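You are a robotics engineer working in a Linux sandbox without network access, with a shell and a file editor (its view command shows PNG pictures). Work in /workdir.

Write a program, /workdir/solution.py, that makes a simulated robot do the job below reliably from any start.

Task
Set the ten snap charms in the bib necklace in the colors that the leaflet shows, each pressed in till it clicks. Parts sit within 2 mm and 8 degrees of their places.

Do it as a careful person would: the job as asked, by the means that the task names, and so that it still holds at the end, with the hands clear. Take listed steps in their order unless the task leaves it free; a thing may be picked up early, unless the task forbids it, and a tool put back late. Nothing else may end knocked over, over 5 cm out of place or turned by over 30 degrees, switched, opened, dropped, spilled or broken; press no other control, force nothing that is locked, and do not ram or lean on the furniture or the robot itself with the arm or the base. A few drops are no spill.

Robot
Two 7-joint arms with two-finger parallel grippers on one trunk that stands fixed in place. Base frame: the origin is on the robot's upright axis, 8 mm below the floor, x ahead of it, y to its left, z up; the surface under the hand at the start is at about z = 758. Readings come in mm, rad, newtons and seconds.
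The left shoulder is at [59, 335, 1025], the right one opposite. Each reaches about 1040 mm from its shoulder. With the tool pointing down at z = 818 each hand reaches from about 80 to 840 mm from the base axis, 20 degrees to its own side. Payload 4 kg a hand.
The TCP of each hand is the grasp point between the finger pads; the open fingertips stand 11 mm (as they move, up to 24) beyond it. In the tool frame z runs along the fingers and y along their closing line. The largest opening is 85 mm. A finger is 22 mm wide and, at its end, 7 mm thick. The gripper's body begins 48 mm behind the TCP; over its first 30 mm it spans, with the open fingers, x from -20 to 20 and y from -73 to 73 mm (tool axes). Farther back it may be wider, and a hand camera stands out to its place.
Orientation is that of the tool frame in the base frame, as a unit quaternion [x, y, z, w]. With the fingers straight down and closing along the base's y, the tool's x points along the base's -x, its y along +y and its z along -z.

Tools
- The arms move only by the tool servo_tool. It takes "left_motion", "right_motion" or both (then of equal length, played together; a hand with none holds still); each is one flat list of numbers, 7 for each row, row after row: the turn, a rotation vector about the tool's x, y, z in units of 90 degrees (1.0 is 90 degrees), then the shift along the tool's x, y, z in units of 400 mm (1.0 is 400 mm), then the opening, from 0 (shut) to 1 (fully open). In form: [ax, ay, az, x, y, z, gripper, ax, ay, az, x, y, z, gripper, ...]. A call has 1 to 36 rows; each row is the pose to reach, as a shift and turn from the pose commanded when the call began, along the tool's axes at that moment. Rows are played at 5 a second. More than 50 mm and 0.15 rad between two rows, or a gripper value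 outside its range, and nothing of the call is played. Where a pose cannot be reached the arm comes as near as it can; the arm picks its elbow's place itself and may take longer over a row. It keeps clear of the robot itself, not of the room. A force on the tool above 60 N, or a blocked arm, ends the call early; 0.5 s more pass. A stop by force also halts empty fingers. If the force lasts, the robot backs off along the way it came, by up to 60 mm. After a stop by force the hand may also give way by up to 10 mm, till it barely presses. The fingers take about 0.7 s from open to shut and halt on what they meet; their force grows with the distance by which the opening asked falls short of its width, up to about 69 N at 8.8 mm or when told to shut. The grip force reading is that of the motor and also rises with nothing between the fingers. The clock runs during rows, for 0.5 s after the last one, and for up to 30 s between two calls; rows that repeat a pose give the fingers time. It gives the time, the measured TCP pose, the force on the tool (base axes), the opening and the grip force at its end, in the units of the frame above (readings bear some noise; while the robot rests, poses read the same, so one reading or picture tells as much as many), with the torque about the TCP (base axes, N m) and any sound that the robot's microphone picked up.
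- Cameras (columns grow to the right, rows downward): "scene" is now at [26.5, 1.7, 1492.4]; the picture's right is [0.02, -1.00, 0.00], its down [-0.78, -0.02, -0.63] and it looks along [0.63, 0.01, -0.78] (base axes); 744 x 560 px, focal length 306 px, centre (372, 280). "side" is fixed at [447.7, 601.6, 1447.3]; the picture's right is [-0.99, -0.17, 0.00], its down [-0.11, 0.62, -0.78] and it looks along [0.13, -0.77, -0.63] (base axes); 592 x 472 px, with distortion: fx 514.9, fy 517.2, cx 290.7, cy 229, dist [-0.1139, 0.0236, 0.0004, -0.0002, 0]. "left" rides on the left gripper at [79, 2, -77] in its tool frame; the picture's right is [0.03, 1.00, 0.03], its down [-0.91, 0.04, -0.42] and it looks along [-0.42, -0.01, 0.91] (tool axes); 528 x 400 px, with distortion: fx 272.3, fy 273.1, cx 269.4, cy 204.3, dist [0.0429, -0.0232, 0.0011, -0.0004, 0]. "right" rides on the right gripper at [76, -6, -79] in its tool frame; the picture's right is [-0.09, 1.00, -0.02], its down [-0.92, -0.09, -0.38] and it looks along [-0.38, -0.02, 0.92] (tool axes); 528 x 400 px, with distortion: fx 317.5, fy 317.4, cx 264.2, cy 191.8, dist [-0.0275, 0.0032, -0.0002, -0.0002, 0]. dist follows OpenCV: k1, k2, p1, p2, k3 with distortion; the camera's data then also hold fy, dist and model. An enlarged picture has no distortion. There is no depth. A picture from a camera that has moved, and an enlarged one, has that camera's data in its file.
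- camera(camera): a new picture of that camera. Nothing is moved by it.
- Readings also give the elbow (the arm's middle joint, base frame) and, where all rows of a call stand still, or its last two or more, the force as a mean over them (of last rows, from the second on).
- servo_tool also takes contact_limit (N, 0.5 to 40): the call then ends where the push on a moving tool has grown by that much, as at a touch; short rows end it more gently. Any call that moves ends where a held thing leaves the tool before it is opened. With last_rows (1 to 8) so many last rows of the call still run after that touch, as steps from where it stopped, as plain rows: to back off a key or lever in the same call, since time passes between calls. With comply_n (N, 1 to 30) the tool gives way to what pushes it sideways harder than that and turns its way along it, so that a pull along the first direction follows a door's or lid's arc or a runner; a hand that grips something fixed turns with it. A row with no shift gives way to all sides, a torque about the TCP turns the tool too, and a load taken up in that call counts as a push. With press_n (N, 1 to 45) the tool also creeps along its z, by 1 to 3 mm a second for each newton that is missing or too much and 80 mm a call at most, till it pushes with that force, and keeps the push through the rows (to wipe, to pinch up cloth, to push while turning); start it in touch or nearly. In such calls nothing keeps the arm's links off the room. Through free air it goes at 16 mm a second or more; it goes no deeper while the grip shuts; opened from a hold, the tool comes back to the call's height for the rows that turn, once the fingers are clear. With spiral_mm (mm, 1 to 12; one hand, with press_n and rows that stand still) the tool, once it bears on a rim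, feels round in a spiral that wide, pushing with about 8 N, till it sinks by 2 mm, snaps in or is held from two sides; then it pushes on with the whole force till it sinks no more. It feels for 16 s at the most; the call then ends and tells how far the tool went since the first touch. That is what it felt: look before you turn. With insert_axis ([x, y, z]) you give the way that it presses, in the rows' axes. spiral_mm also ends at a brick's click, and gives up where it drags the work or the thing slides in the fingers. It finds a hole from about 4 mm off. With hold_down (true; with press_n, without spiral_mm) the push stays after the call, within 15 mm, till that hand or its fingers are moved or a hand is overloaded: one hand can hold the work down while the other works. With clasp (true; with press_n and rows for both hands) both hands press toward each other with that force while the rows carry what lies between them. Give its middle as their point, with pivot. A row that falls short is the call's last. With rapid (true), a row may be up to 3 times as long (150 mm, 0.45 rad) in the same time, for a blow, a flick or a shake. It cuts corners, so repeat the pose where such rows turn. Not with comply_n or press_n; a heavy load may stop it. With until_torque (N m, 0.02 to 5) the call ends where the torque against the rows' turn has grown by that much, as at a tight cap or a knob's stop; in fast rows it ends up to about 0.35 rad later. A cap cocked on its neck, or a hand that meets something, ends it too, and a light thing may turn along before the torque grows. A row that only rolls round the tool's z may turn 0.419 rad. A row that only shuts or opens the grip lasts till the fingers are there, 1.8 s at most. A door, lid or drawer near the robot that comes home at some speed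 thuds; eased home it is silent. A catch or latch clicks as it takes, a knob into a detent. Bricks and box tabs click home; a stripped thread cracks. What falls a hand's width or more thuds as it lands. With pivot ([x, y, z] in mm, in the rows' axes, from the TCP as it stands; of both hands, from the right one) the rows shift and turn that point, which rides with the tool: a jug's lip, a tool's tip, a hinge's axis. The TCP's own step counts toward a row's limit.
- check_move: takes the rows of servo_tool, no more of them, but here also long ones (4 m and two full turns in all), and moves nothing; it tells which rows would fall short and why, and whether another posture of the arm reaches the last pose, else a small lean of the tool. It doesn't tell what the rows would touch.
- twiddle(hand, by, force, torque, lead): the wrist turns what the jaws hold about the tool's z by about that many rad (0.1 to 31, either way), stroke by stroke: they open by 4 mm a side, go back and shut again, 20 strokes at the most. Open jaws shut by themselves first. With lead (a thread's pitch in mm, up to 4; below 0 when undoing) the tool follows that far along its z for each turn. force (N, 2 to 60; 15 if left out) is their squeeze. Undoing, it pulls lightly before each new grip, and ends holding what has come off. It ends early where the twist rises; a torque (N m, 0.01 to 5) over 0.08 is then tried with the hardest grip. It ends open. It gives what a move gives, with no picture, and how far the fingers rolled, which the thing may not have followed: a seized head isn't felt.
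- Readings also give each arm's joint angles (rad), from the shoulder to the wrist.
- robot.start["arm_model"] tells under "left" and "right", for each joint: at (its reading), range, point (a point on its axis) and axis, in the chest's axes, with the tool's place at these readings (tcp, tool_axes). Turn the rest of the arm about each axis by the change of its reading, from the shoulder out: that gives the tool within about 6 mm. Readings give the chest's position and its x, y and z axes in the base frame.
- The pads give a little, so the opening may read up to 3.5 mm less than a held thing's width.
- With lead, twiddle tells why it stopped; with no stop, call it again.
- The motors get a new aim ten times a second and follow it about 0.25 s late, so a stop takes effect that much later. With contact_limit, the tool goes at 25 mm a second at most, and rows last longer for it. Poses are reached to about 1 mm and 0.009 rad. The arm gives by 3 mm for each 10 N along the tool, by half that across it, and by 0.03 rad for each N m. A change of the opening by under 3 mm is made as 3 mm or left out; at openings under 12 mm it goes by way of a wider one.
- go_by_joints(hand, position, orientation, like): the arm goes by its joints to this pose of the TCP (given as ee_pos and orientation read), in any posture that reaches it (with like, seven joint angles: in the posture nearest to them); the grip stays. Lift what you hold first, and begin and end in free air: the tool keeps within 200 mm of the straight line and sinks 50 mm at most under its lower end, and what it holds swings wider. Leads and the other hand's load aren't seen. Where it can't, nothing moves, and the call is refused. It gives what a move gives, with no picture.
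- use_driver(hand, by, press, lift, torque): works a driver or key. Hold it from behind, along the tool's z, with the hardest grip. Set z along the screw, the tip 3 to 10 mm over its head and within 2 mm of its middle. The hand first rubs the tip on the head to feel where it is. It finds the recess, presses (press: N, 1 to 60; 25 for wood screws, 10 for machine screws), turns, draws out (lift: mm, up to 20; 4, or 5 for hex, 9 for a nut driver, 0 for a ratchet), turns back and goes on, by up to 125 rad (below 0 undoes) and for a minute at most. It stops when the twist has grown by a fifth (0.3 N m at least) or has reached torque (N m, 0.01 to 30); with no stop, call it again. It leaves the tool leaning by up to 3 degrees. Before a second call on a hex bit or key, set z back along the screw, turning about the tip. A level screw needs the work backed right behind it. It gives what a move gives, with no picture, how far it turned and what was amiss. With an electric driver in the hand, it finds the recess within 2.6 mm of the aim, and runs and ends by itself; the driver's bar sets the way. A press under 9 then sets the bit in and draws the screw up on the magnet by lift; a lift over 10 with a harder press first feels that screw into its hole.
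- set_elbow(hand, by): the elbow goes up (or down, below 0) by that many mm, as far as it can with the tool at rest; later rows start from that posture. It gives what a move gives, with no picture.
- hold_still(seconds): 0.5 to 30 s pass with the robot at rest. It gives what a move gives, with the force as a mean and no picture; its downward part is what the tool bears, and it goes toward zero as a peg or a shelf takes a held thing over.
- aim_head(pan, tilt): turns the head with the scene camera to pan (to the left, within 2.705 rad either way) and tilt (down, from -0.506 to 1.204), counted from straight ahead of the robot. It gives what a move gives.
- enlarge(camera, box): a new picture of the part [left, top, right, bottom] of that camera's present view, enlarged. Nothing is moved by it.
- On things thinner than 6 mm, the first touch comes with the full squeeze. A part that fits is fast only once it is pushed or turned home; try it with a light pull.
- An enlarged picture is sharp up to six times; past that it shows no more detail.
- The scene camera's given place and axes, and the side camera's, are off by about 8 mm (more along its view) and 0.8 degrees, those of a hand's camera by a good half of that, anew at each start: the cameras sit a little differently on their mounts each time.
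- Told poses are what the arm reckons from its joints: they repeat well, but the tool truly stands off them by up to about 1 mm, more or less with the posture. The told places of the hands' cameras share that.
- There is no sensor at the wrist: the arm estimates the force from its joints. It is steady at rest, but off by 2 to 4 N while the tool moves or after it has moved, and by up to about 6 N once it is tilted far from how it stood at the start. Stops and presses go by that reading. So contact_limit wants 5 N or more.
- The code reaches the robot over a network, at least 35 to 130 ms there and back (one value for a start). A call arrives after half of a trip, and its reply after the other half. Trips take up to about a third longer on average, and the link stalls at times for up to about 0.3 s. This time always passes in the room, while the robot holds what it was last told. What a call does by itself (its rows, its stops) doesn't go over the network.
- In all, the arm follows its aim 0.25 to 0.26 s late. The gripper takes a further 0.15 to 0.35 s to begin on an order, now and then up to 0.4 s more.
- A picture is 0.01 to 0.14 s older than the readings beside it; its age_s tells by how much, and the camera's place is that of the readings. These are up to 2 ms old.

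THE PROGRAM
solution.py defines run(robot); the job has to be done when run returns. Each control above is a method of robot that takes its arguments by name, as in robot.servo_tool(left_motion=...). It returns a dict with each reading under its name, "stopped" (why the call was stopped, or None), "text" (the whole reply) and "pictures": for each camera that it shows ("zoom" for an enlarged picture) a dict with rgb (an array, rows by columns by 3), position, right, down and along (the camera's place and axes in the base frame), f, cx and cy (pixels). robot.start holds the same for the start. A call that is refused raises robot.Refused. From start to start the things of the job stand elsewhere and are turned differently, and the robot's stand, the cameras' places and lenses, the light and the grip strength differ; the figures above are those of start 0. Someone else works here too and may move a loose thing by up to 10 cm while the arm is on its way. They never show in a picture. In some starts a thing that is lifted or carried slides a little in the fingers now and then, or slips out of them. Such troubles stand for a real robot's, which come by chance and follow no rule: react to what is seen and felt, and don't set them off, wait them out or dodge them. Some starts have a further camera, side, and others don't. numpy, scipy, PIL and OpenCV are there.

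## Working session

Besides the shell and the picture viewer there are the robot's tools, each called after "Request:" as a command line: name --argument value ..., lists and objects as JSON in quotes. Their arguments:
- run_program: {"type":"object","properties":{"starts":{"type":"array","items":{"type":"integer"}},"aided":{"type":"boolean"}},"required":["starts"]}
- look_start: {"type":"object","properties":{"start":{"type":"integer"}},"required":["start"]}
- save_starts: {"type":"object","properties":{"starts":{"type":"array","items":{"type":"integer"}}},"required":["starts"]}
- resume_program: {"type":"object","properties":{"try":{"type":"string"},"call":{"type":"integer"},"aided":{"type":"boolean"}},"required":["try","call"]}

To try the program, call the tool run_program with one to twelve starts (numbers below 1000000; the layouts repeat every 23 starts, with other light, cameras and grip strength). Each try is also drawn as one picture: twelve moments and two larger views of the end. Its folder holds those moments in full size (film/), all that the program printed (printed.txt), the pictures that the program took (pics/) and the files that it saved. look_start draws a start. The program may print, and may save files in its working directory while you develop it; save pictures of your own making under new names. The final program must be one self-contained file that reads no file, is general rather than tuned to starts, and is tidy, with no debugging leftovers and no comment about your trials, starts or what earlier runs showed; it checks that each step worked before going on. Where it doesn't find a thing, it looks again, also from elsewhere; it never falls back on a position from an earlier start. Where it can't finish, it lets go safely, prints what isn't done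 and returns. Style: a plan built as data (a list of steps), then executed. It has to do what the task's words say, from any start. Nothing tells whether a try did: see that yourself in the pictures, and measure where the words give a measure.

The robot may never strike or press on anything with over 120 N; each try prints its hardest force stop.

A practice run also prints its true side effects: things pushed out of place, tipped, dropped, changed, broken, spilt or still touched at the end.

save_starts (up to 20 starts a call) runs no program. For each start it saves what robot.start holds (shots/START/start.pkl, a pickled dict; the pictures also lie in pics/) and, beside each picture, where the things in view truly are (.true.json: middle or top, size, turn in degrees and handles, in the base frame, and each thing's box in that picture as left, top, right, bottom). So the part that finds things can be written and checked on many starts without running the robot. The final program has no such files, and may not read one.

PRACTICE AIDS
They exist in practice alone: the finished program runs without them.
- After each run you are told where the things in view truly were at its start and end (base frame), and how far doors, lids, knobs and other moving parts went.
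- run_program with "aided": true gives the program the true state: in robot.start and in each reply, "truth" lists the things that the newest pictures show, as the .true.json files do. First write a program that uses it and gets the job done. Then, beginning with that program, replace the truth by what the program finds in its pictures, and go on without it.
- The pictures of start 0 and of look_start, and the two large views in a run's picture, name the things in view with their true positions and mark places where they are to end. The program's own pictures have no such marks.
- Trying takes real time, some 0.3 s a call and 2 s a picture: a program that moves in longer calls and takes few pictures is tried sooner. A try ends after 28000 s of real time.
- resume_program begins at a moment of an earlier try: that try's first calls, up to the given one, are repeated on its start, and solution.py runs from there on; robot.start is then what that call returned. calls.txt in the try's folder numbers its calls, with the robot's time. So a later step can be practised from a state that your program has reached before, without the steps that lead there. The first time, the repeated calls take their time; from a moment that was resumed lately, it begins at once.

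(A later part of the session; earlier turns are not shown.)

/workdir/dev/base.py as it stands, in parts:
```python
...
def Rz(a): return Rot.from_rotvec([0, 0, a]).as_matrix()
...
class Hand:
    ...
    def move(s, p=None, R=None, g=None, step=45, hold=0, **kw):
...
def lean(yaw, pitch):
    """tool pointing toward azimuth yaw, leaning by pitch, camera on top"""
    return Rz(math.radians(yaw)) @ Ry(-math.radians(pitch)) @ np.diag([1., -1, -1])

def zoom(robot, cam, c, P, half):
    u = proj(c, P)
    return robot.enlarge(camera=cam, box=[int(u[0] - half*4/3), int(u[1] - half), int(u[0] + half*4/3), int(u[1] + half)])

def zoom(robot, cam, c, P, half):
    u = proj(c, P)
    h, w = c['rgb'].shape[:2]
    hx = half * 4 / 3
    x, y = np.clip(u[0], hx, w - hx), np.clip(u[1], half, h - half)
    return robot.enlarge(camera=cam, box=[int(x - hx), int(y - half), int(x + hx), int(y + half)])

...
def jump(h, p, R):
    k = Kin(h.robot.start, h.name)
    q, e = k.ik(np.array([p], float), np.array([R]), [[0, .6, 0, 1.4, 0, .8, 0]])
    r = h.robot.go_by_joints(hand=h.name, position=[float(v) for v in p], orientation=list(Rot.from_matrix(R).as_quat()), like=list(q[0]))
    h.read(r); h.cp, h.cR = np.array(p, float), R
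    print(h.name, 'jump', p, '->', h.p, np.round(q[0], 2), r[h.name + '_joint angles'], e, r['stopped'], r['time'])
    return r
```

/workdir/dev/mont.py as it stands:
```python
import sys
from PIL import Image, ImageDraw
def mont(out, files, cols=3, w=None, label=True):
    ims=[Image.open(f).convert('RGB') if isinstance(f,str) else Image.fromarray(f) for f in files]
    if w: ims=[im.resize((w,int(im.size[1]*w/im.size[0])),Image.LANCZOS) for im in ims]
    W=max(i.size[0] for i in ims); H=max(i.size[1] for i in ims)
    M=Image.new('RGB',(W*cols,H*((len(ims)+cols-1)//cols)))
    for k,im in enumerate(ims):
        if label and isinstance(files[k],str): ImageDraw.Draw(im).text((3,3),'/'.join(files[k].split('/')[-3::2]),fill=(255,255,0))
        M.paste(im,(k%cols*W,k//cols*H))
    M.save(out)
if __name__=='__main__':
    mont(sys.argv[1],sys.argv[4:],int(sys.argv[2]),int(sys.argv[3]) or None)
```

View /workdir/view/a.png

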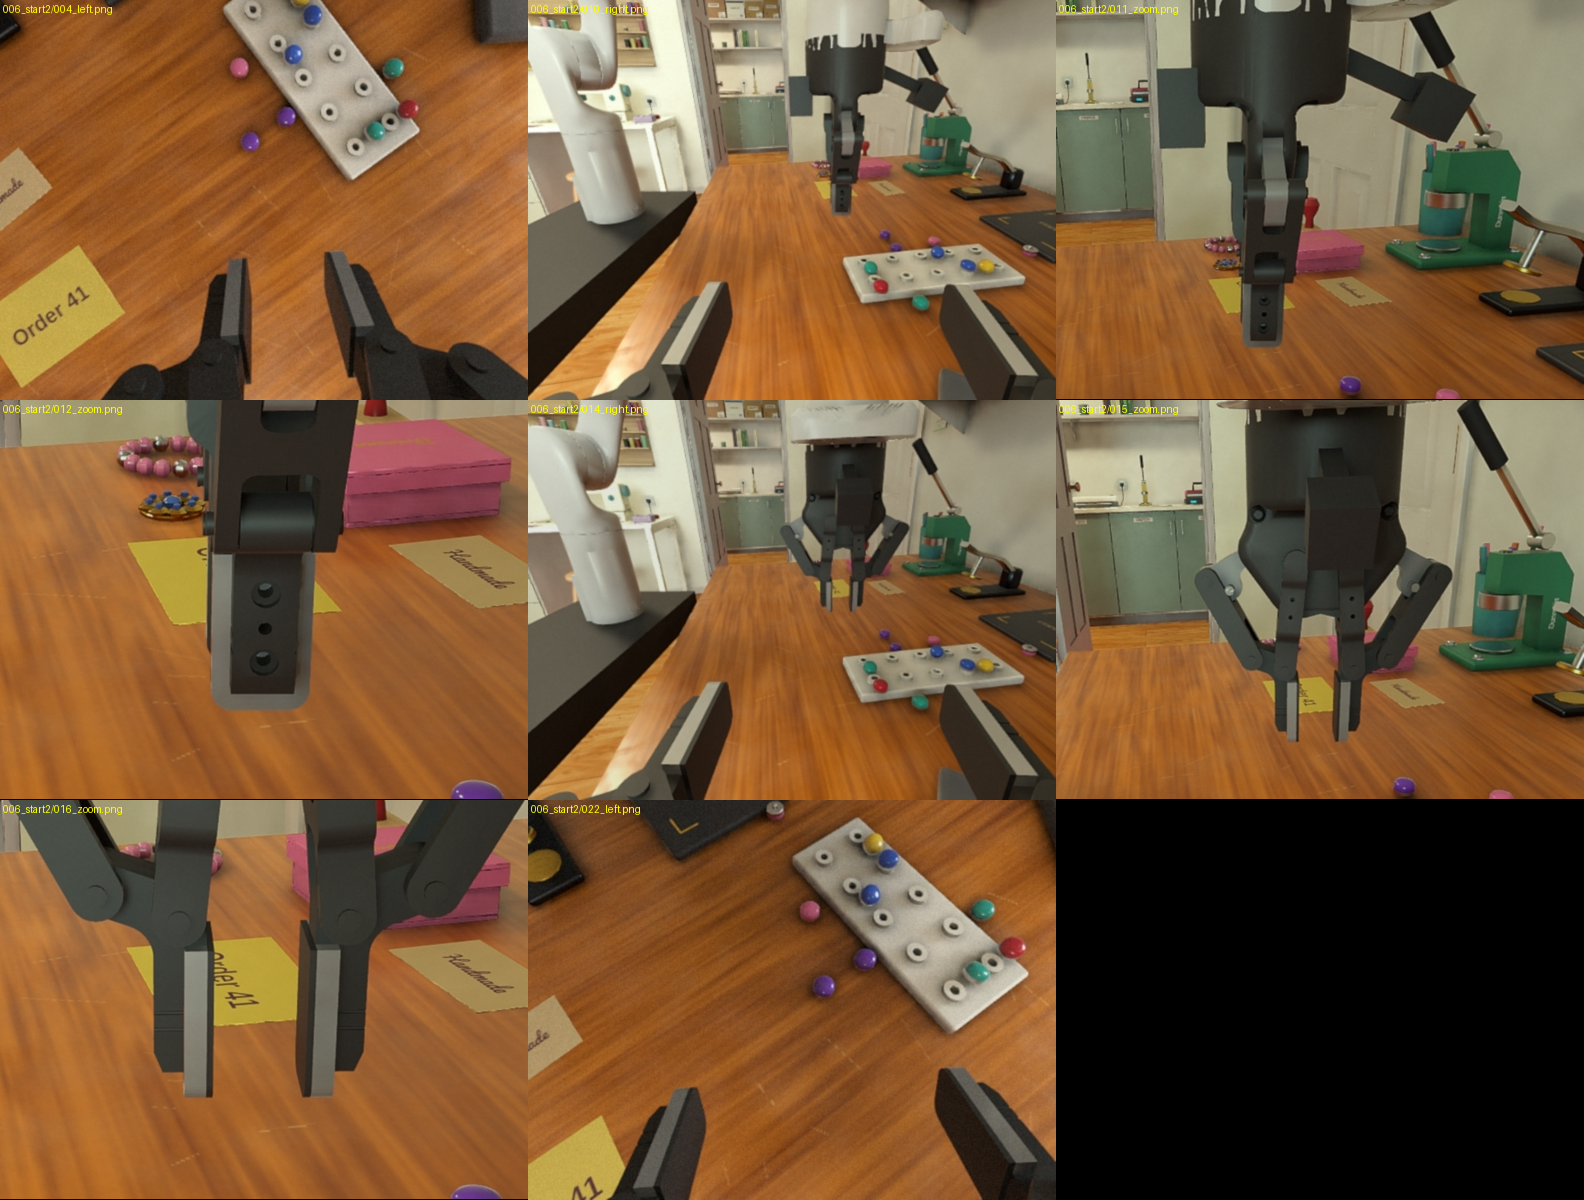

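View /workdir/view/b.png

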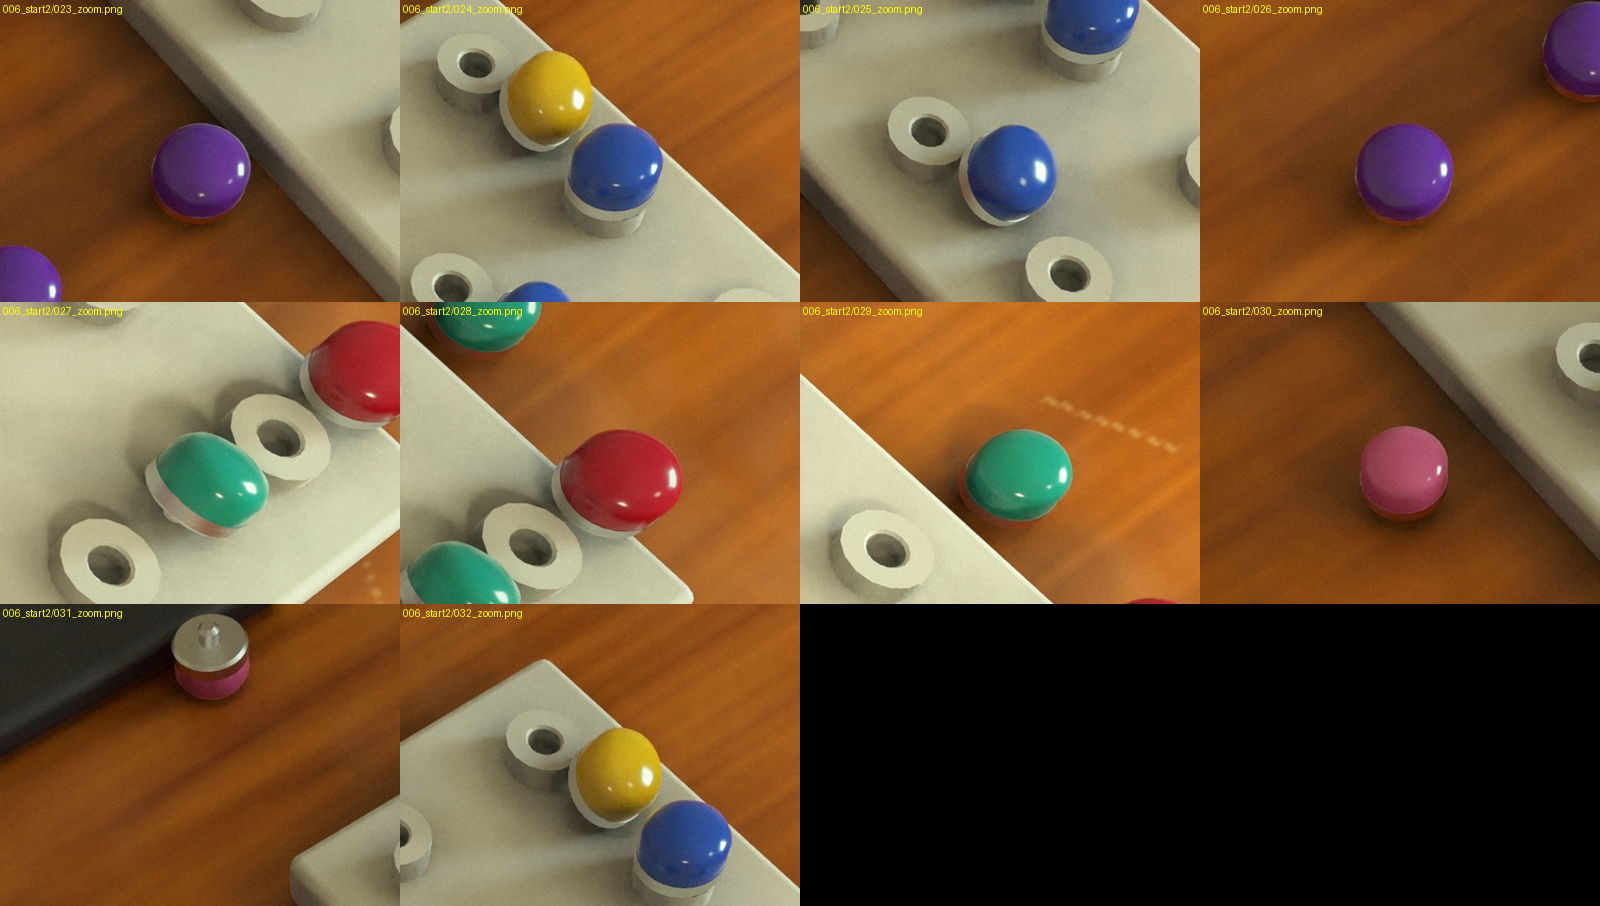

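```bash
cd /workdir && cat dev/base.py > solution.py; cat >> solution.py <<'E'

def run(robot):
    L, R = Hand(robot, 'left'), Hand(robot, 'right')
    C = np.array([652., 209, 748])
    RL = lean(-30, 30)
    held = np.array([-5., 0, 22.0])   # charm middle in the tool frame
    pg = C - RL @ held
    r = jump(L, pg + [0, 0, 120], RL)
    r = jump(R, [560, -250, 950], lean(20, 30))
    L.move(pg + [0, 0, 25], g=0.33)
    c = robot.camera(camera='left')['pictures']['left']
    zoom(robot, 'left', c, C, 70)
    L.move(pg, step=8, contact_limit=8)
    zoom(robot, 'left', robot.camera(camera='left')['pictures']['left'], C, 70)
    r = L.move(g=0); print(r['text'])
    r = L.move(pg + [0, 0, 60])
    zoom(robot, 'left', robot.camera(camera='left')['pictures']['left'], L.p + L.R @ held, 70)
    P = np.array([600., 20, 900])
    r = L.move(P - RL @ held)
    print([t for t in r['truth'] if t['centre'][2] > 850 and t['name'] == 'snap charm'])
    RR = lean(100, 90)
    r = jump(R, P - RR @ [79, 0, 110], RR)
    c = robot.camera(camera='right')['pictures']['right']
    zoom(robot, 'right', c, P, 33)
    RL2 = lean(-80, 30)
    r = L.move(P - RL2 @ held, RL2)
    zoom(robot, 'right', c, P, 33)
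    print([t for t in r['truth'] if t['centre'][2] > 850 and t['name'] == 'snap charm'])
    L.move([560, 250, 950], RL)
    B = np.array([610., -115, 766])
    for yaw, pitch, d in [(90, 70, 170), (60, 24, 200), (0, 24, 200), (-60, 10, 200), (20, 60, 170), (20, -5, 200), (20, 24, 130)]:
        RR = lean(yaw, pitch)
        look = np.array([78, 0, -78]) + d * np.array([-.4, 0, .916])
        R.move(B - RR @ look, RR)
        c = robot.camera(camera='right')['pictures']['right']
        zoom(robot, 'right', c, B, 100)
        if d < 200: zoom(robot, 'right', c, B, 33)
E
```

```text
(no output)
```

Request:
run_program --starts '[2]' --aided true

```text
start 2: the program ran to its end; ended at 57 s after 43 calls; force stops 0; side effects: bib charm is still touched; picture: runs/007_start2/film.png
truly, at the start (base frame, mm): necklace board middle [620.0, -130.0, 753.0], turned 157.0 degrees; snap charm middle [589.0, 188.0, 748.0], turned 16.0 degrees; snap charm middle [662.0, 129.0, 762.0], turned -79.0 degrees; snap charm middle [637.0, 160.0, 761.0], turned -162.0 degrees; snap charm middle [582.0, 230.0, 748.0], turned 146.0 degrees; snap charm middle [539.0, 123.0, 761.0], turned 157.0 degrees; snap charm middle [545.0, 88.0, 761.0], turned -86.0 degrees; snap charm middle [588.0, 76.0, 748.0], turned 114.0 degrees; snap charm middle [652.0, 209.0, 748.0], turned 113.0 degrees; snap charm middle [778.0, 189.0, 748.0], turned -34.0 degrees; snap charm middle [685.0, 131.0, 761.0], turned -101.0 degrees; order slip middle [511.0, 476.0, 741.0], turned -79.0 degrees; hang tag middle [638.0, 480.0, 741.0], turned -74.0 degrees; eyelet press lever middle [764.0, 607.0, 996.0], turned to -0.0 degrees (shut 0.0, open 50.0); flower brooch middle [485.0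, 583.0, 745.0], turned -169.0 degrees; gift box lid middle [614.0, 603.0, 768.0], turned -166.0 degrees
truly, at the end (base frame, mm): necklace board middle [620.0, -130.0, 753.0], turned 157.0 degrees; snap charm middle [589.0, 188.0, 748.0], turned 16.0 degrees; snap charm middle [662.0, 128.0, 762.0], turned -79.0 degrees; snap charm middle [638.0, 159.0, 761.0], turned -162.0 degrees; snap charm middle [582.0, 230.0, 748.0], turned 146.0 degrees; snap charm middle [539.0, 123.0, 761.0], turned 156.0 degrees; snap charm middle [545.0, 87.0, 761.0], turned -86.0 degrees; snap charm middle [588.0, 76.0, 748.0], turned 114.0 degrees; snap charm middle [567.0, 245.0, 930.0], turned 111.0 degrees; snap charm middle [778.0, 189.0, 748.0], turned -34.0 degrees; snap charm middle [685.0, 130.0, 761.0], turned -102.0 degrees; charm holder middle [618.0, 140.0, 750.0], turned -79.0 degrees; order slip middle [511.0, 476.0, 741.0], turned -79.0 degrees; hang tag middle [638.0, 480.0, 741.0], turned -74.0 degrees; leaflet middle [911.0, -162.0, 935.0], turned -79.0 degrees; code scanner power button middle [896.0, 256.0, 1005.0], slid to -0.0 (shut 0.0, open 2.0)
truly, parts that move: eyelet press lever turns from 0 (shut) to 50 (open) degrees: -0 at the start, -0 to -0 on the way, -0 at the end; label printer power button slides from 0 (shut) to 2 (open) mm: -0 at the start, -0 to -0 on the way, -0 at the end; code scanner power button slides from 0 (shut) to 2 (open) mm: -0 at the start, -0 to -0 on the way, -0 at the end; seal embosser handle turns from 0 (shut) to 18 (open) degrees: -0 at the start, -0 to -0 on the way, -0 at the end; label printer print button slides from 0 (shut) to 2 (open) mm: -0 at the start, -0 to -0 on the way, -0 at the end
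1 68.7 stopped None t 23.3 q [-0.14, 0.721, -0.344, 1.813, 0.037, 0.157, 0.424]
left move [594.2  23.3 921.6] -> [593.6  23.  921.1] ang err [-0.     -0.002  -0.0017] F [0.7 0.7 1.1] w 17.1 68.7 stopped None t 25.4 q [0.536, 0.538, 0.026, 1.712, -0.049, 0.367, 0.049]
[{'name': 'snap charm', 'centre': [600.0, 19.0, 901.0], 'size': [17.0, 17.0, 15.0], 'yaw': 112.0, 'tilt': 3, 'foot_top_z': [893.0, 909.0]}]
right jump [619.10129954 -88.32885283 821.        ] -> [618.9 -88.5 821.4] [-0.47  1.73 -1.09  0.97 -0.3   1.29  2.08] [-0.476, 1.738, -1.103, 0.965, -0.284, 1.286, 2.072] [6.80427627e-16] None 31.3
left move [598.8  26.6 921.6] -> [598.9  27.2 921.6] ang err [-0.0018 -0.0003 -0.0001] F [0.1 1.6 0.8] w 17.1 68.8 stopped None t 33.6 q [-0.072, 0.78, -0.649, 1.419, -0.012, 0.768, 1.045]
[{'name': 'snap charm', 'centre': [600.0, 18.0, 902.0], 'size': [17.0, 17.0, 15.0], 'yaw': 62.0, 'tilt': 3, 'foot_top_z': [894.0, 909.0]}]
left move [560. 250. 950.] -> [559.1 250.8 949.6] ang err [ 0.001   0.0017 -0.002 ] F [0.4 1.1 1. ] w 17.1 69.1 stopped None t 35.8 q [-0.351, 0.353, -0.454, 1.967, -0.215, 0.394, 0.661]
right move [ 610.  -191.5  783.2] -> [ 610.8 -189.8  783.4] ang err [ 0.0022 -0.0008  0.0012] F [ 0.1 -2.5  0.5] w 85.3 0.1 stopped None t 37.8 q [-0.705, 1.518, -0.96, 1.283, -0.19, 0.984, 2.03]
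right move [ 589.5 -150.5  862.9] -> [ 589.4 -151.8  862.4] ang err [ 0.001  -0.0016 -0.0002] F [-0.5 -1.7  1.5] w 85.3 0.0 stopped None t 41.0 q [-0.037, 0.651, -0.278, 1.712, -0.3, 0.545, 1.121]
right move [ 569.  -115.   862.9] -> [ 569.4 -116.9  862.2] ang err [ 0.0024 -0.0002 -0.0015] F [ 0.9 -2.   0.9] w 85.3 0.0 stopped None t 43.6 q [0.899, 0.623, 0.586, 1.85, -0.389, 0.391, -0.136]
right move [ 601.9 -100.9  869.9] -> [ 601.8 -100.7  870.4] ang err [ 0.0024 -0.0027 -0.0037] F [ 1.2 -2.  -1.5] w 85.3 0.0 stopped None t 46.9 q [0.918, 0.937, 0.915, 1.258, -0.567, 1.196, -1.115]
right move [ 542.1 -139.7  796.2] -> [ 541.8 -139.7  796.7] ang err [ 0.0025  0.0013 -0.0039] F [ 1.  -1.6  0.3] w 85.3 0.0 stopped None t 50.6 q [0.632, 1.033, 0.297, 2.484, 0.019, -1.388, -0.29]
right move [ 620.5 -111.2  870.6] -> [ 621.1 -111.2  870.7] ang err [ 0.      0.0062 -0.0011] F [-1.4  0.2 -2.5] w 85.3 0.0 stopped None t 54.5 q [0.323, 0.92, -0.106, 0.984, 0.08, 1.333, -0.066]
right move [ 572.  -128.8  793. ] -> [ 572.1 -129.2  793.6] ang err [ 0.0038  0.002  -0.0007] F [-0.1 -1.  -0.3] w 85.3 0.0 stopped None t 56.7 q [0.367, 0.691, -0.012, 1.93, 0.161, 0.103, -0.183]
```

```bash
cd /workdir; P=runs/007_start2/pics; head -26 runs/007_start2/printed.txt | cut -c1-260 | grep -v "^right_\|^chest"; F=($(ls $P/*zoom.png)); python3 dev/mont.py view/a.png 3 0 ${F[@]:0:6};  python3 dev/mont.py view/b.png 3 0 ${F[@]:6}
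```

```text
left jump [646.22372056 212.33493649 889.55255888] -> [646.1 213.1 889.5] [-0.15  0.61 -0.35  1.76 -0.04  0.32  0.46] [-0.169, 0.616, -0.379, 1.758, 0.01, 0.323, 0.422] [1.23044257e-15] None 9.9
right jump [560, -250, 950] -> [ 559.6 -250.4  949.9] [-0.17  0.31 -0.31  2.   -0.09  0.33  0.33] [-0.162, 0.311, -0.295, 2.002, -0.108, 0.333, 0.347] [2.09447733e-15] None 16.9
left move [646.2 212.3 794.6] -> [646.3 211.6 794.6] ang err [-0.0038  0.001  -0.001 ] F [-1.1  1.7  0. ] w 28.4 0.1 stopped None t 18.7 q [-0.138, 0.796, -0.337, 1.822, 0.044, 0.079, 0.436]
left move [646.2 212.3 769.6] -> [646.9 212.3 771.3] ang err [-0.003  -0.0037 -0.0007] F [-1.1  2.   5.2] w 28.4 0.3 stopped None t 20.6 q [-0.134, 0.846, -0.33, 1.827, 0.052, 0.023, 0.443]
left move [646.2 212.3 769.6] -> [646.  212.2 769.3] ang err [ 0.0041 -0.0036 -0.0031] F [-0.2  1.9  2.4] w 17.1 68.9 stopped None t 22.3 q [-0.12, 0.845, -0.316, 1.833, 0.051, 0.014, 0.44]
time: 22.3
left_ee_pos: [646.0, 212.2, 769.3]
left_orientation: [0.932, -0.252, 0.251, 0.065]
left_ft_force: [-0.2, 1.9, 2.4]
left_mean force: [-0.34, 1.97, 3.11]
left_ft_torque: [-0.1, -0.08, -0.25]
left_grip_width: 17.1
left_finger_force: 68.9
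left_joint angles: [-0.12, 0.845, -0.316, 1.833, 0.051, 0.014, 0.44]
left_elbow: [370.8, 373.0, 1305.0]
left joints allow a turn about the tool's z of: [4.014, -4.887]
```

View /workdir/view/a.png

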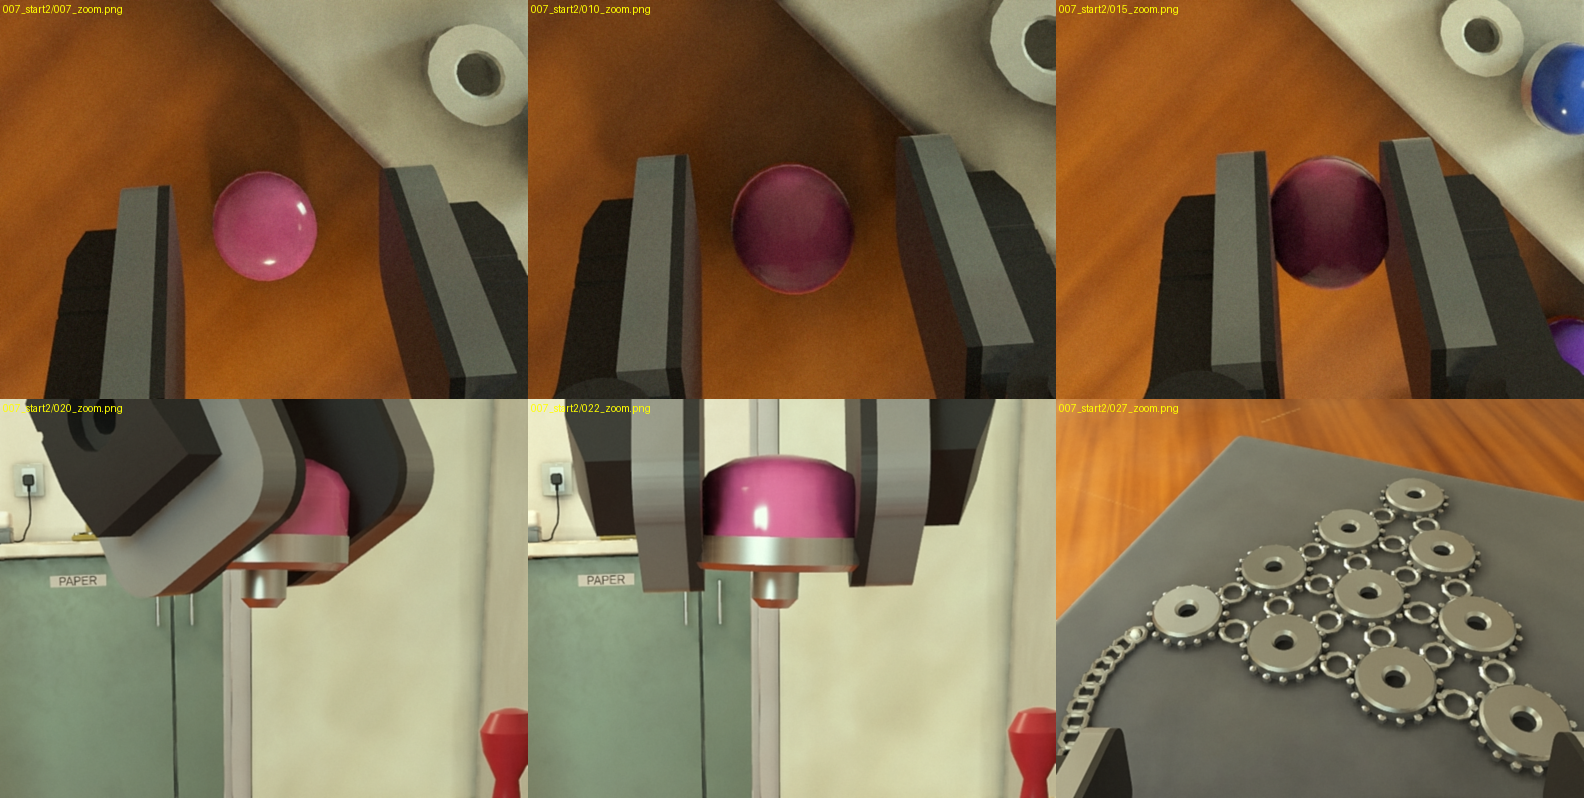

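View /workdir/view/b.png

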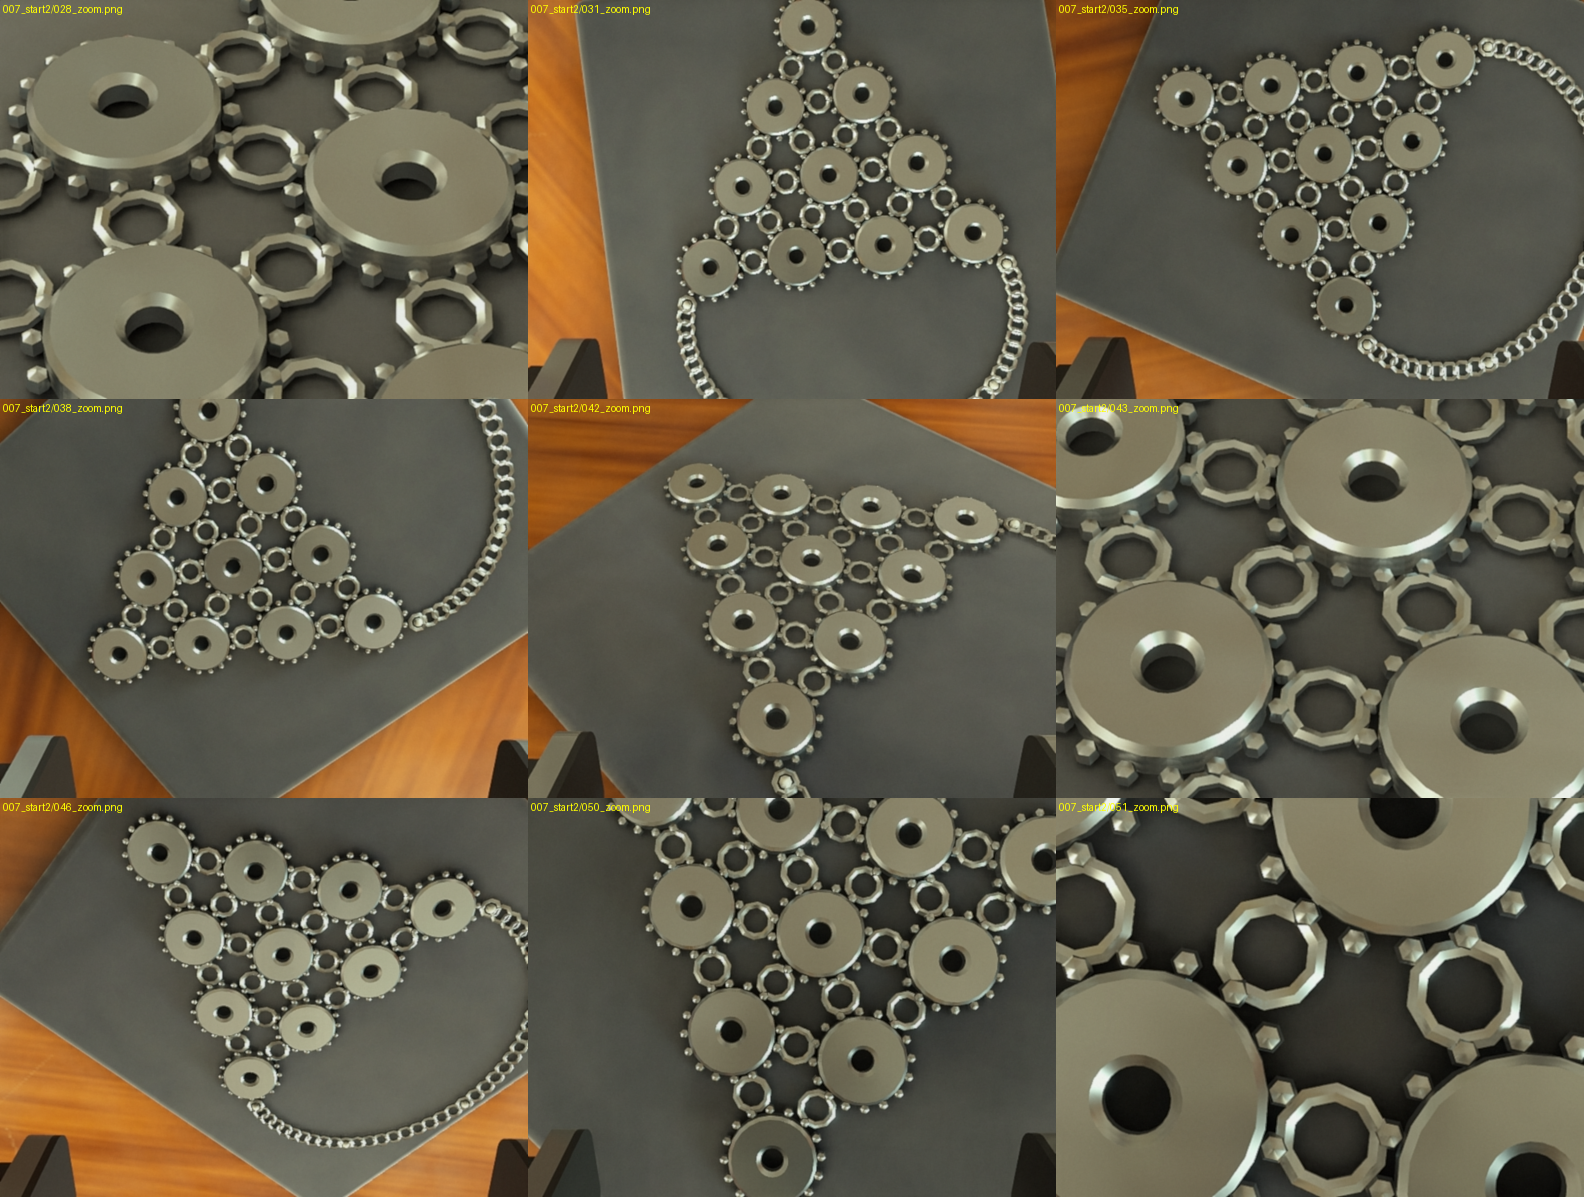

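```bash
cd /workdir; cat > dev/util.py <<'E'
import json, numpy as np, cv2
from PIL import Image
def load(f):
    c = json.load(open(f.replace('.png', '.json')))
    c = {k: (np.array(v, float) if isinstance(v, list) else v) for k, v in c.items()}
    c['rgb'] = np.array(Image.open(f).convert('RGB'))
    return c
def save(f, im): Image.fromarray(np.clip(im,0,255).astype(np.uint8)).save(f)
E
cat > dev/t1.py <<'E'
import sys; sys.path.insert(0,'dev')
from util import *
from base import *
from scipy.optimize import least_squares
c=load('runs/007_start2/pics/022_zoom.png')
im=cv2.resize(c['rgb'][40:220,160:340],None,fx=5,fy=5,interpolation=cv2.INTER_CUBIC)
def ortho(c,x0,y0,z,half,res):
    g=np.arange(-half,half,res)
    X,Y=np.meshgrid(x0+g,y0-g)
    d=np.stack([X,Y,np.full_like(X,z)],-1)-c['position']
    u=c['cx']+c['f']*(d@c['right'])/(d@c['along'])-.5; v=c['cy']+c['f']*(d@c['down'])/(d@c['along'])-.5
    return cv2.remap(c['rgb'],u.astype('f'),v.astype('f'),cv2.INTER_CUBIC)
o=ortho(load('runs/007_start2/pics/035_zoom.png'),615,-130,766,90,.2)
save('view/a.png',np.hstack([im,o]))
for n in ['031','035','038','046']:
    o=ortho(load(f'runs/007_start2/pics/{n}_zoom.png'),615,-130,766,90,.2)
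    g=o.mean(2); m=((g<45)&(g>0)).astype(np.uint8)
    m=cv2.morphologyEx(m,cv2.MORPH_OPEN,np.ones((9,9)))
    N,l,st,ce=cv2.connectedComponentsWithStats(m)
    P=np.array([[525+x*.2,-40-y*.2] for (x,y),s in zip(ce,st) if 250<s[4]<900])
    print(n,np.round(P,1).tolist())
    Q=(P-[620,-130])@Rz(np.radians(157))[:2,:2]
    print(np.round(Q[np.lexsort(np.round(Q/8).T)],1).tolist())
E
python3 dev/t1.py
```

```text
031 [[647.7, -61.4], [621.8, -81.1], [651.8, -93.6], [596.2, -100.8], [626.2, -113.2], [570.4, -120.6], [656.1, -125.6], [600.4, -133.0], [630.4, -145.4], [660.3, -157.8]]
[[1.4, -74.0], [-15.1, -46.0], [17.4, -45.7], [-31.5, -18.1], [0.9, -17.9], [33.4, -17.6], [-48.0, 9.8], [-15.5, 10.1], [16.8, 10.4], [49.3, 10.7]]
035 [[649.3, -64.8], [623.6, -84.5], [653.6, -97.0], [597.9, -104.2], [627.8, -116.7], [572.2, -124.0], [657.7, -129.1], [602.1, -136.4], [632.0, -148.8], [662.0, -161.3]]
[[-1.5, -71.5], [-18.0, -43.5], [14.4, -43.3], [-34.4, -15.6], [-2.0, -15.3], [30.4, -15.1], [-50.9, 12.4], [-18.4, 12.6], [13.9, 12.9], [46.4, 13.1]]
038 [[648.1, -68.4], [622.5, -88.1], [652.3, -100.5], [596.8, -107.7], [626.6, -120.1], [571.0, -127.3], [656.5, -132.5], [600.9, -139.7], [630.8, -152.1], [660.7, -164.5]]
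[[-1.8, -67.7], [-18.2, -39.7], [14.1, -39.6], [-34.5, -12.0], [-2.2, -11.7], [30.1, -11.4], [-50.9, 15.8], [-18.5, 16.1], [13.8, 16.4], [46.1, 16.7]]
046 [[650.6, -63.1], [625.0, -82.7], [654.8, -95.0], [599.4, -102.3], [629.3, -114.6], [573.9, -121.9], [658.9, -126.9], [603.7, -134.2], [633.4, -146.4], [663.0, -158.8]]
[[-2.0, -73.5], [-18.4, -45.9], [13.8, -45.5], [-34.6, -18.1], [-2.5, -17.8], [29.8, -17.5], [-50.8, 9.7], [-18.7, 9.9], [13.4, 10.2], [45.6, 10.6]]
```

View /workdir/view/a.png

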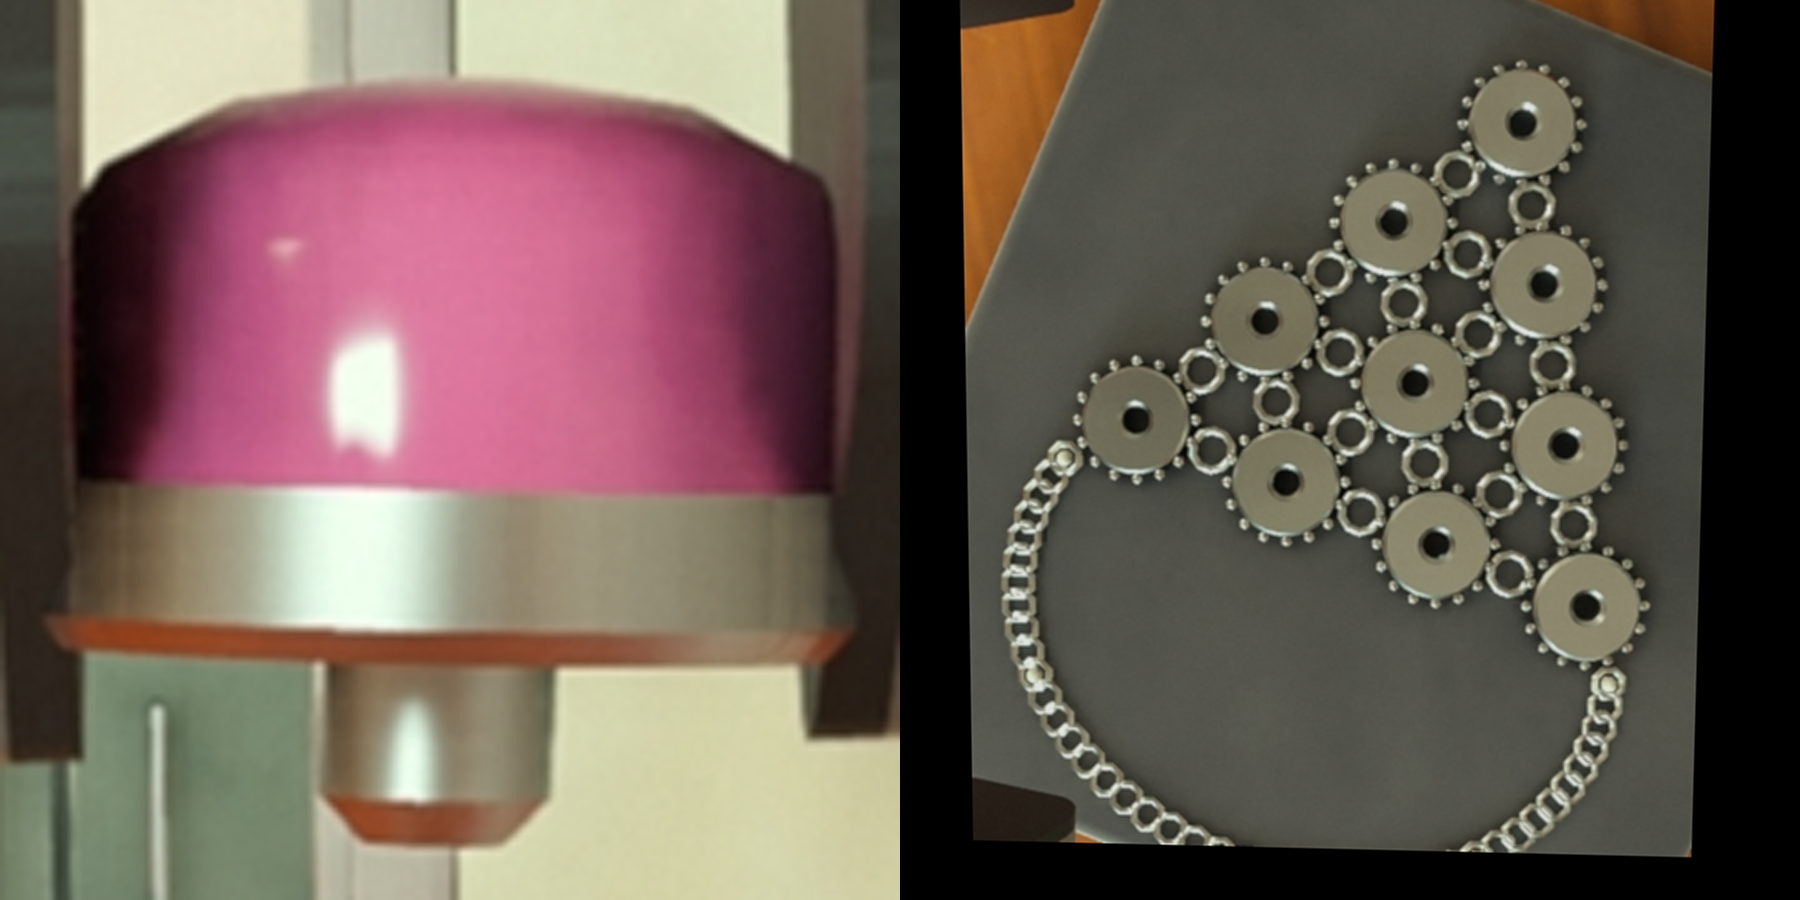

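```bash
cd /workdir && cat dev/base.py > solution.py; cat >> solution.py <<'E'

def run(robot):
    L, R = Hand(robot, 'left'), Hand(robot, 'right')
    R.move([350, -500, 1050])
    s = 0.964
    def sock(i, j):
        return np.array([620, -130, 766.]) + Rz(math.radians(157)) @ [(j - (3 - i) / 2) * 32.4, 12.7 - i * 28.06, 0]
    first = True
    for C, th, S, off, mode in [([582., 230, 748], 30, sock(1, 1), 0, 'rows'), ([652., 209, 748], 30, sock(0, 0), 1.5, 'press'), ([589., 188, 748], 45, sock(2, 0), 3, 'spiral'), ([662., 129, 762], 45, sock(2, 1), 0, 'spiral')]:
        print('=====', C, th, S, off, mode)
        C = np.array(C)
        RL = lean(-79, th)
        e = 2 if th == 30 else 0
        corner = C + [0, 0, -7.6 * s + 6.3] - e * Rz(math.radians(-79))[:, 0]
        pg = corner - RL @ [-11, 0, 24.3]
        held = RL.T @ (C - pg)
        if first: jump(L, pg + [0, 0, 120], RL); first = False
        L.move(pg + [0, 0, 60], RL, g=0.30)
        L.move(pg + [0, 0, 20])
        L.move(pg, step=8, contact_limit=8)
        r = L.move(g=0)
        r = L.move(pg + [0, 0, 60])
        RI = lean(-53, th)
        pi = S + [0, 0, (7.6 - 4.5) * s] - RI @ held + off * RI[:, 1]
        L.move(pi + [0, 0, 50], RI)
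        r = L.move(pi + [0, 0, 9])
        def show(r):
            print([(t['centre'], t['tilt']) for t in r['truth'] if t['name'] in ('snap charm', 'necklace board') and t['centre'][1] < 0])
            print([l for l in r['text'].split('\n') if not l.startswith(('right', 'chest', 'head', 'left_e', 'left_j', 'left_o', 'left j'))])
        show(r)
        zoom(robot, 'left', robot.camera(camera='left')['pictures']['left'], L.p + L.R @ held, 100)
        if mode == 'rows':
            for z in [6, 4, 2, 0, -2, -4, -6, -8]:
                r = L.move(pi + [0, 0, z], hold=2); show(r)
        elif mode == 'press':
            r = L.move(pi + [0, 0, -2], step=3, contact_limit=6); show(r)
            r = L.move(hold=10, press_n=38, insert_axis=list(RI.T @ [0, 0, -1.])); show(r)
        else:
            r = L.move(hold=2, press_n=38, spiral_mm=4, insert_axis=list(RI.T @ [0, 0, -1.])); show(r)
        L.cp = L.p.copy()
        r = robot.hold_still(seconds=0.5); show(r)
        r = L.move(g=0.26); show(r)
        r = L.move(L.p + [0, 0, 60]); show(r)
        L.cp = L.p.copy()
        zoom(robot, 'left', robot.camera(camera='left')['pictures']['left'], S, 70)
E
```

```text
(no output)
```

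Request:
run_program --starts '[2]' --aided true

```text
start 2: the program ran to its end; ended at 129 s after 70 calls; force stops 0; side effects: none; picture: runs/008_start2/film.png
truly, at the start (base frame, mm): necklace board middle [620.0, -130.0, 753.0], turned 157.0 degrees; snap charm middle [589.0, 188.0, 748.0], turned 16.0 degrees; snap charm middle [662.0, 129.0, 762.0], turned -79.0 degrees; snap charm middle [637.0, 160.0, 761.0], turned -162.0 degrees; snap charm middle [582.0, 230.0, 748.0], turned 146.0 degrees; snap charm middle [539.0, 123.0, 761.0], turned 157.0 degrees; snap charm middle [545.0, 88.0, 761.0], turned -86.0 degrees; snap charm middle [588.0, 76.0, 748.0], turned 114.0 degrees; snap charm middle [652.0, 209.0, 748.0], turned 113.0 degrees; snap charm middle [778.0, 189.0, 748.0], turned -34.0 degrees; snap charm middle [685.0, 131.0, 761.0], turned -101.0 degrees; order slip middle [511.0, 476.0, 741.0], turned -79.0 degrees; hang tag middle [638.0, 480.0, 741.0], turned -74.0 degrees; eyelet press lever middle [764.0, 607.0, 996.0], turned to -0.0 degrees (shut 0.0, open 50.0); flower brooch middle [485.0, 583.0, 745.0], turned -169.0 degrees; gift box lid middle [614.0, 603.0, 768.0], turned -166.0 degrees
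truly, at the end (base frame, mm): necklace board middle [624.0, -121.0, 753.0], turned 158.0 degrees; snap charm middle [655.0, -87.0, 769.0], turned 40.0 degrees; snap charm middle [666.0, 130.0, 762.0], turned -79.0 degrees; snap charm middle [641.0, 160.0, 761.0], turned -162.0 degrees; snap charm middle [497.0, 183.0, 748.0], turned 156.0 degrees; snap charm middle [543.0, 124.0, 761.0], turned 157.0 degrees; snap charm middle [549.0, 88.0, 761.0], turned -85.0 degrees; snap charm middle [588.0, 76.0, 748.0], turned 114.0 degrees; snap charm middle [664.0, -151.0, 769.0], turned 142.0 degrees; snap charm middle [778.0, 189.0, 748.0], turned -34.0 degrees; snap charm middle [687.0, 130.0, 761.0], turned -101.0 degrees; charm holder middle [622.0, 140.0, 750.0], turned -79.0 degrees; label printer print button middle [878.0, 30.0, 828.0], slid to -0.0 (shut 0.0, open 2.0); leaflet middle [911.0, -162.0, 935.0], turned -79.0 degrees; label printer power button middle [865.0, 97.0, 828.0], slid to -0.0 (shut 0.0, open 2.0); label printer middle [890.0, 66.0, 783.0], turned -79.0 degrees
truly, parts that move: eyelet press lever turns from 0 (shut) to 50 (open) degrees: -0 at the start, -0 to -0 on the way, -0 at the end; label printer power button slides from 0 (shut) to 2 (open) mm: -0 at the start, -0 to -0 on the way, -0 at the end; seal embosser handle turns from 0 (shut) to 18 (open) degrees: -0 at the start, -0 to -0 on the way, -0 at the end; label printer print button slides from 0 (shut) to 2 (open) mm: -0 at the start, -0 to -0 on the way, -0 at the end
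32 -0.0003 -0.0013] F [1.5 1.7 0.8] w 0.0 52.5 stopped stopped in row 2 (left hand): the held thing left the tool; the commanded pose is now the measured one t 102.6 q [-0.529, 1.215, -1.063, 1.375, 0.276, 0.73, 1.258]
left move [616.4 -76.2 842.9] -> [616.8 -75.3 843. ] ang err [-0.0011  0.0017 -0.0021] F [ 1.4  1.7 -0.4] w 0.0 52.3 stopped None t 105.0 q [0.182, 0.876, -0.504, 1.712, -0.028, -0.087, 0.574]
left move [616.4 -76.2 801.9] -> [617.3 -76.7 802.1] ang err [-0.0011  0.0017 -0.0021] F [0.9 1.6 1.9] w 0.0 52.8 stopped None t 106.6 q [0.187, 0.962, -0.497, 1.714, -0.002, -0.166, 0.586]
[([624.0, -121.0, 753.0], 0), ([655.0, -87.0, 769.0], 0), ([664.0, -151.0, 769.0], 0)]
['time: 106.6', 'left_ft_force: [0.9, 1.6, 1.9]', 'left_ft_torque: [0.0, 0.04, -0.27]', 'left_grip_width: 0.0', 'left_finger_force: 52.8']
left move [616.4 -76.2 801.9] -> [619.5 -77.8 791.2] ang err [-0.0033 -0.0093  0.001 ] F [-1.3  4.8 10. ] w 0.0 53.1 stopped None t 124.7 q [0.192, 0.988, -0.492, 1.709, 0.009, -0.197, 0.586]
[([624.0, -121.0, 753.0], 0), ([655.0, -87.0, 769.0], 0), ([664.0, -151.0, 769.0], 0)]
['time: 124.7', 'left_ft_force: [-1.3, 4.8, 10.0]', 'left_mean force: [-1.34, 4.4, 9.88]', 'left_ft_torque: [0.06, -0.19, -0.13]', 'left_grip_width: 0.0', 'left_finger_force: 53.1', 'the left tool went since the first touch: [2.1, -1.4, -0.1]']
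[([624.0, -121.0, 753.0], 0), ([655.0, -87.0, 769.0], 0), ([664.0, -151.0, 769.0], 0)]
['time: 125.8', 'left_ft_force: [-1.4, 4.8, 10.0]', 'left_mean force: [-1.37, 4.8, 10.05]', 'left_ft_torque: [0.05, -0.19, -0.15]', 'left_grip_width: 0.0', 'left_finger_force: 52.7']
left move [619.5 -77.8 791.2] -> [619.3 -77.6 791.3] ang err [-0.0013 -0.0094  0.0025] F [0.6 2.2 1.9] w 22.0 0.3 stopped None t 127.5 q [0.194, 0.986, -0.49, 1.712, 0.009, -0.199, 0.586]
[([624.0, -121.0, 753.0], 0), ([655.0, -87.0, 769.0], 0), ([664.0, -151.0, 769.0], 0)]
['time: 127.5', 'left_ft_force: [0.6, 2.2, 1.9]', 'left_mean force: [0.03, 2.01, 2.1]', 'left_ft_torque: [-0.07, -0.09, -0.23]', 'left_grip_width: 22.0', 'left_finger_force: 0.3']
left move [619.3 -77.6 851.3] -> [616.2 -78.2 845.9] ang err [-0.0001  0.0012  0.0002] F [ 2.5  2.5 -0.5] w 22.0 0.0 stopped None t 128.5 q [0.194, 0.867, -0.494, 1.709, -0.021, -0.082, 0.555]
[([624.0, -121.0, 753.0], 0), ([655.0, -87.0, 769.0], 0), ([664.0, -151.0, 769.0], 0)]
['time: 128.5', 'left_ft_force: [2.5, 2.5, -0.5]', 'left_ft_torque: [-0.37, -0.07, -0.38]', 'left_grip_width: 22.0', 'left_finger_force: 0.0']
```

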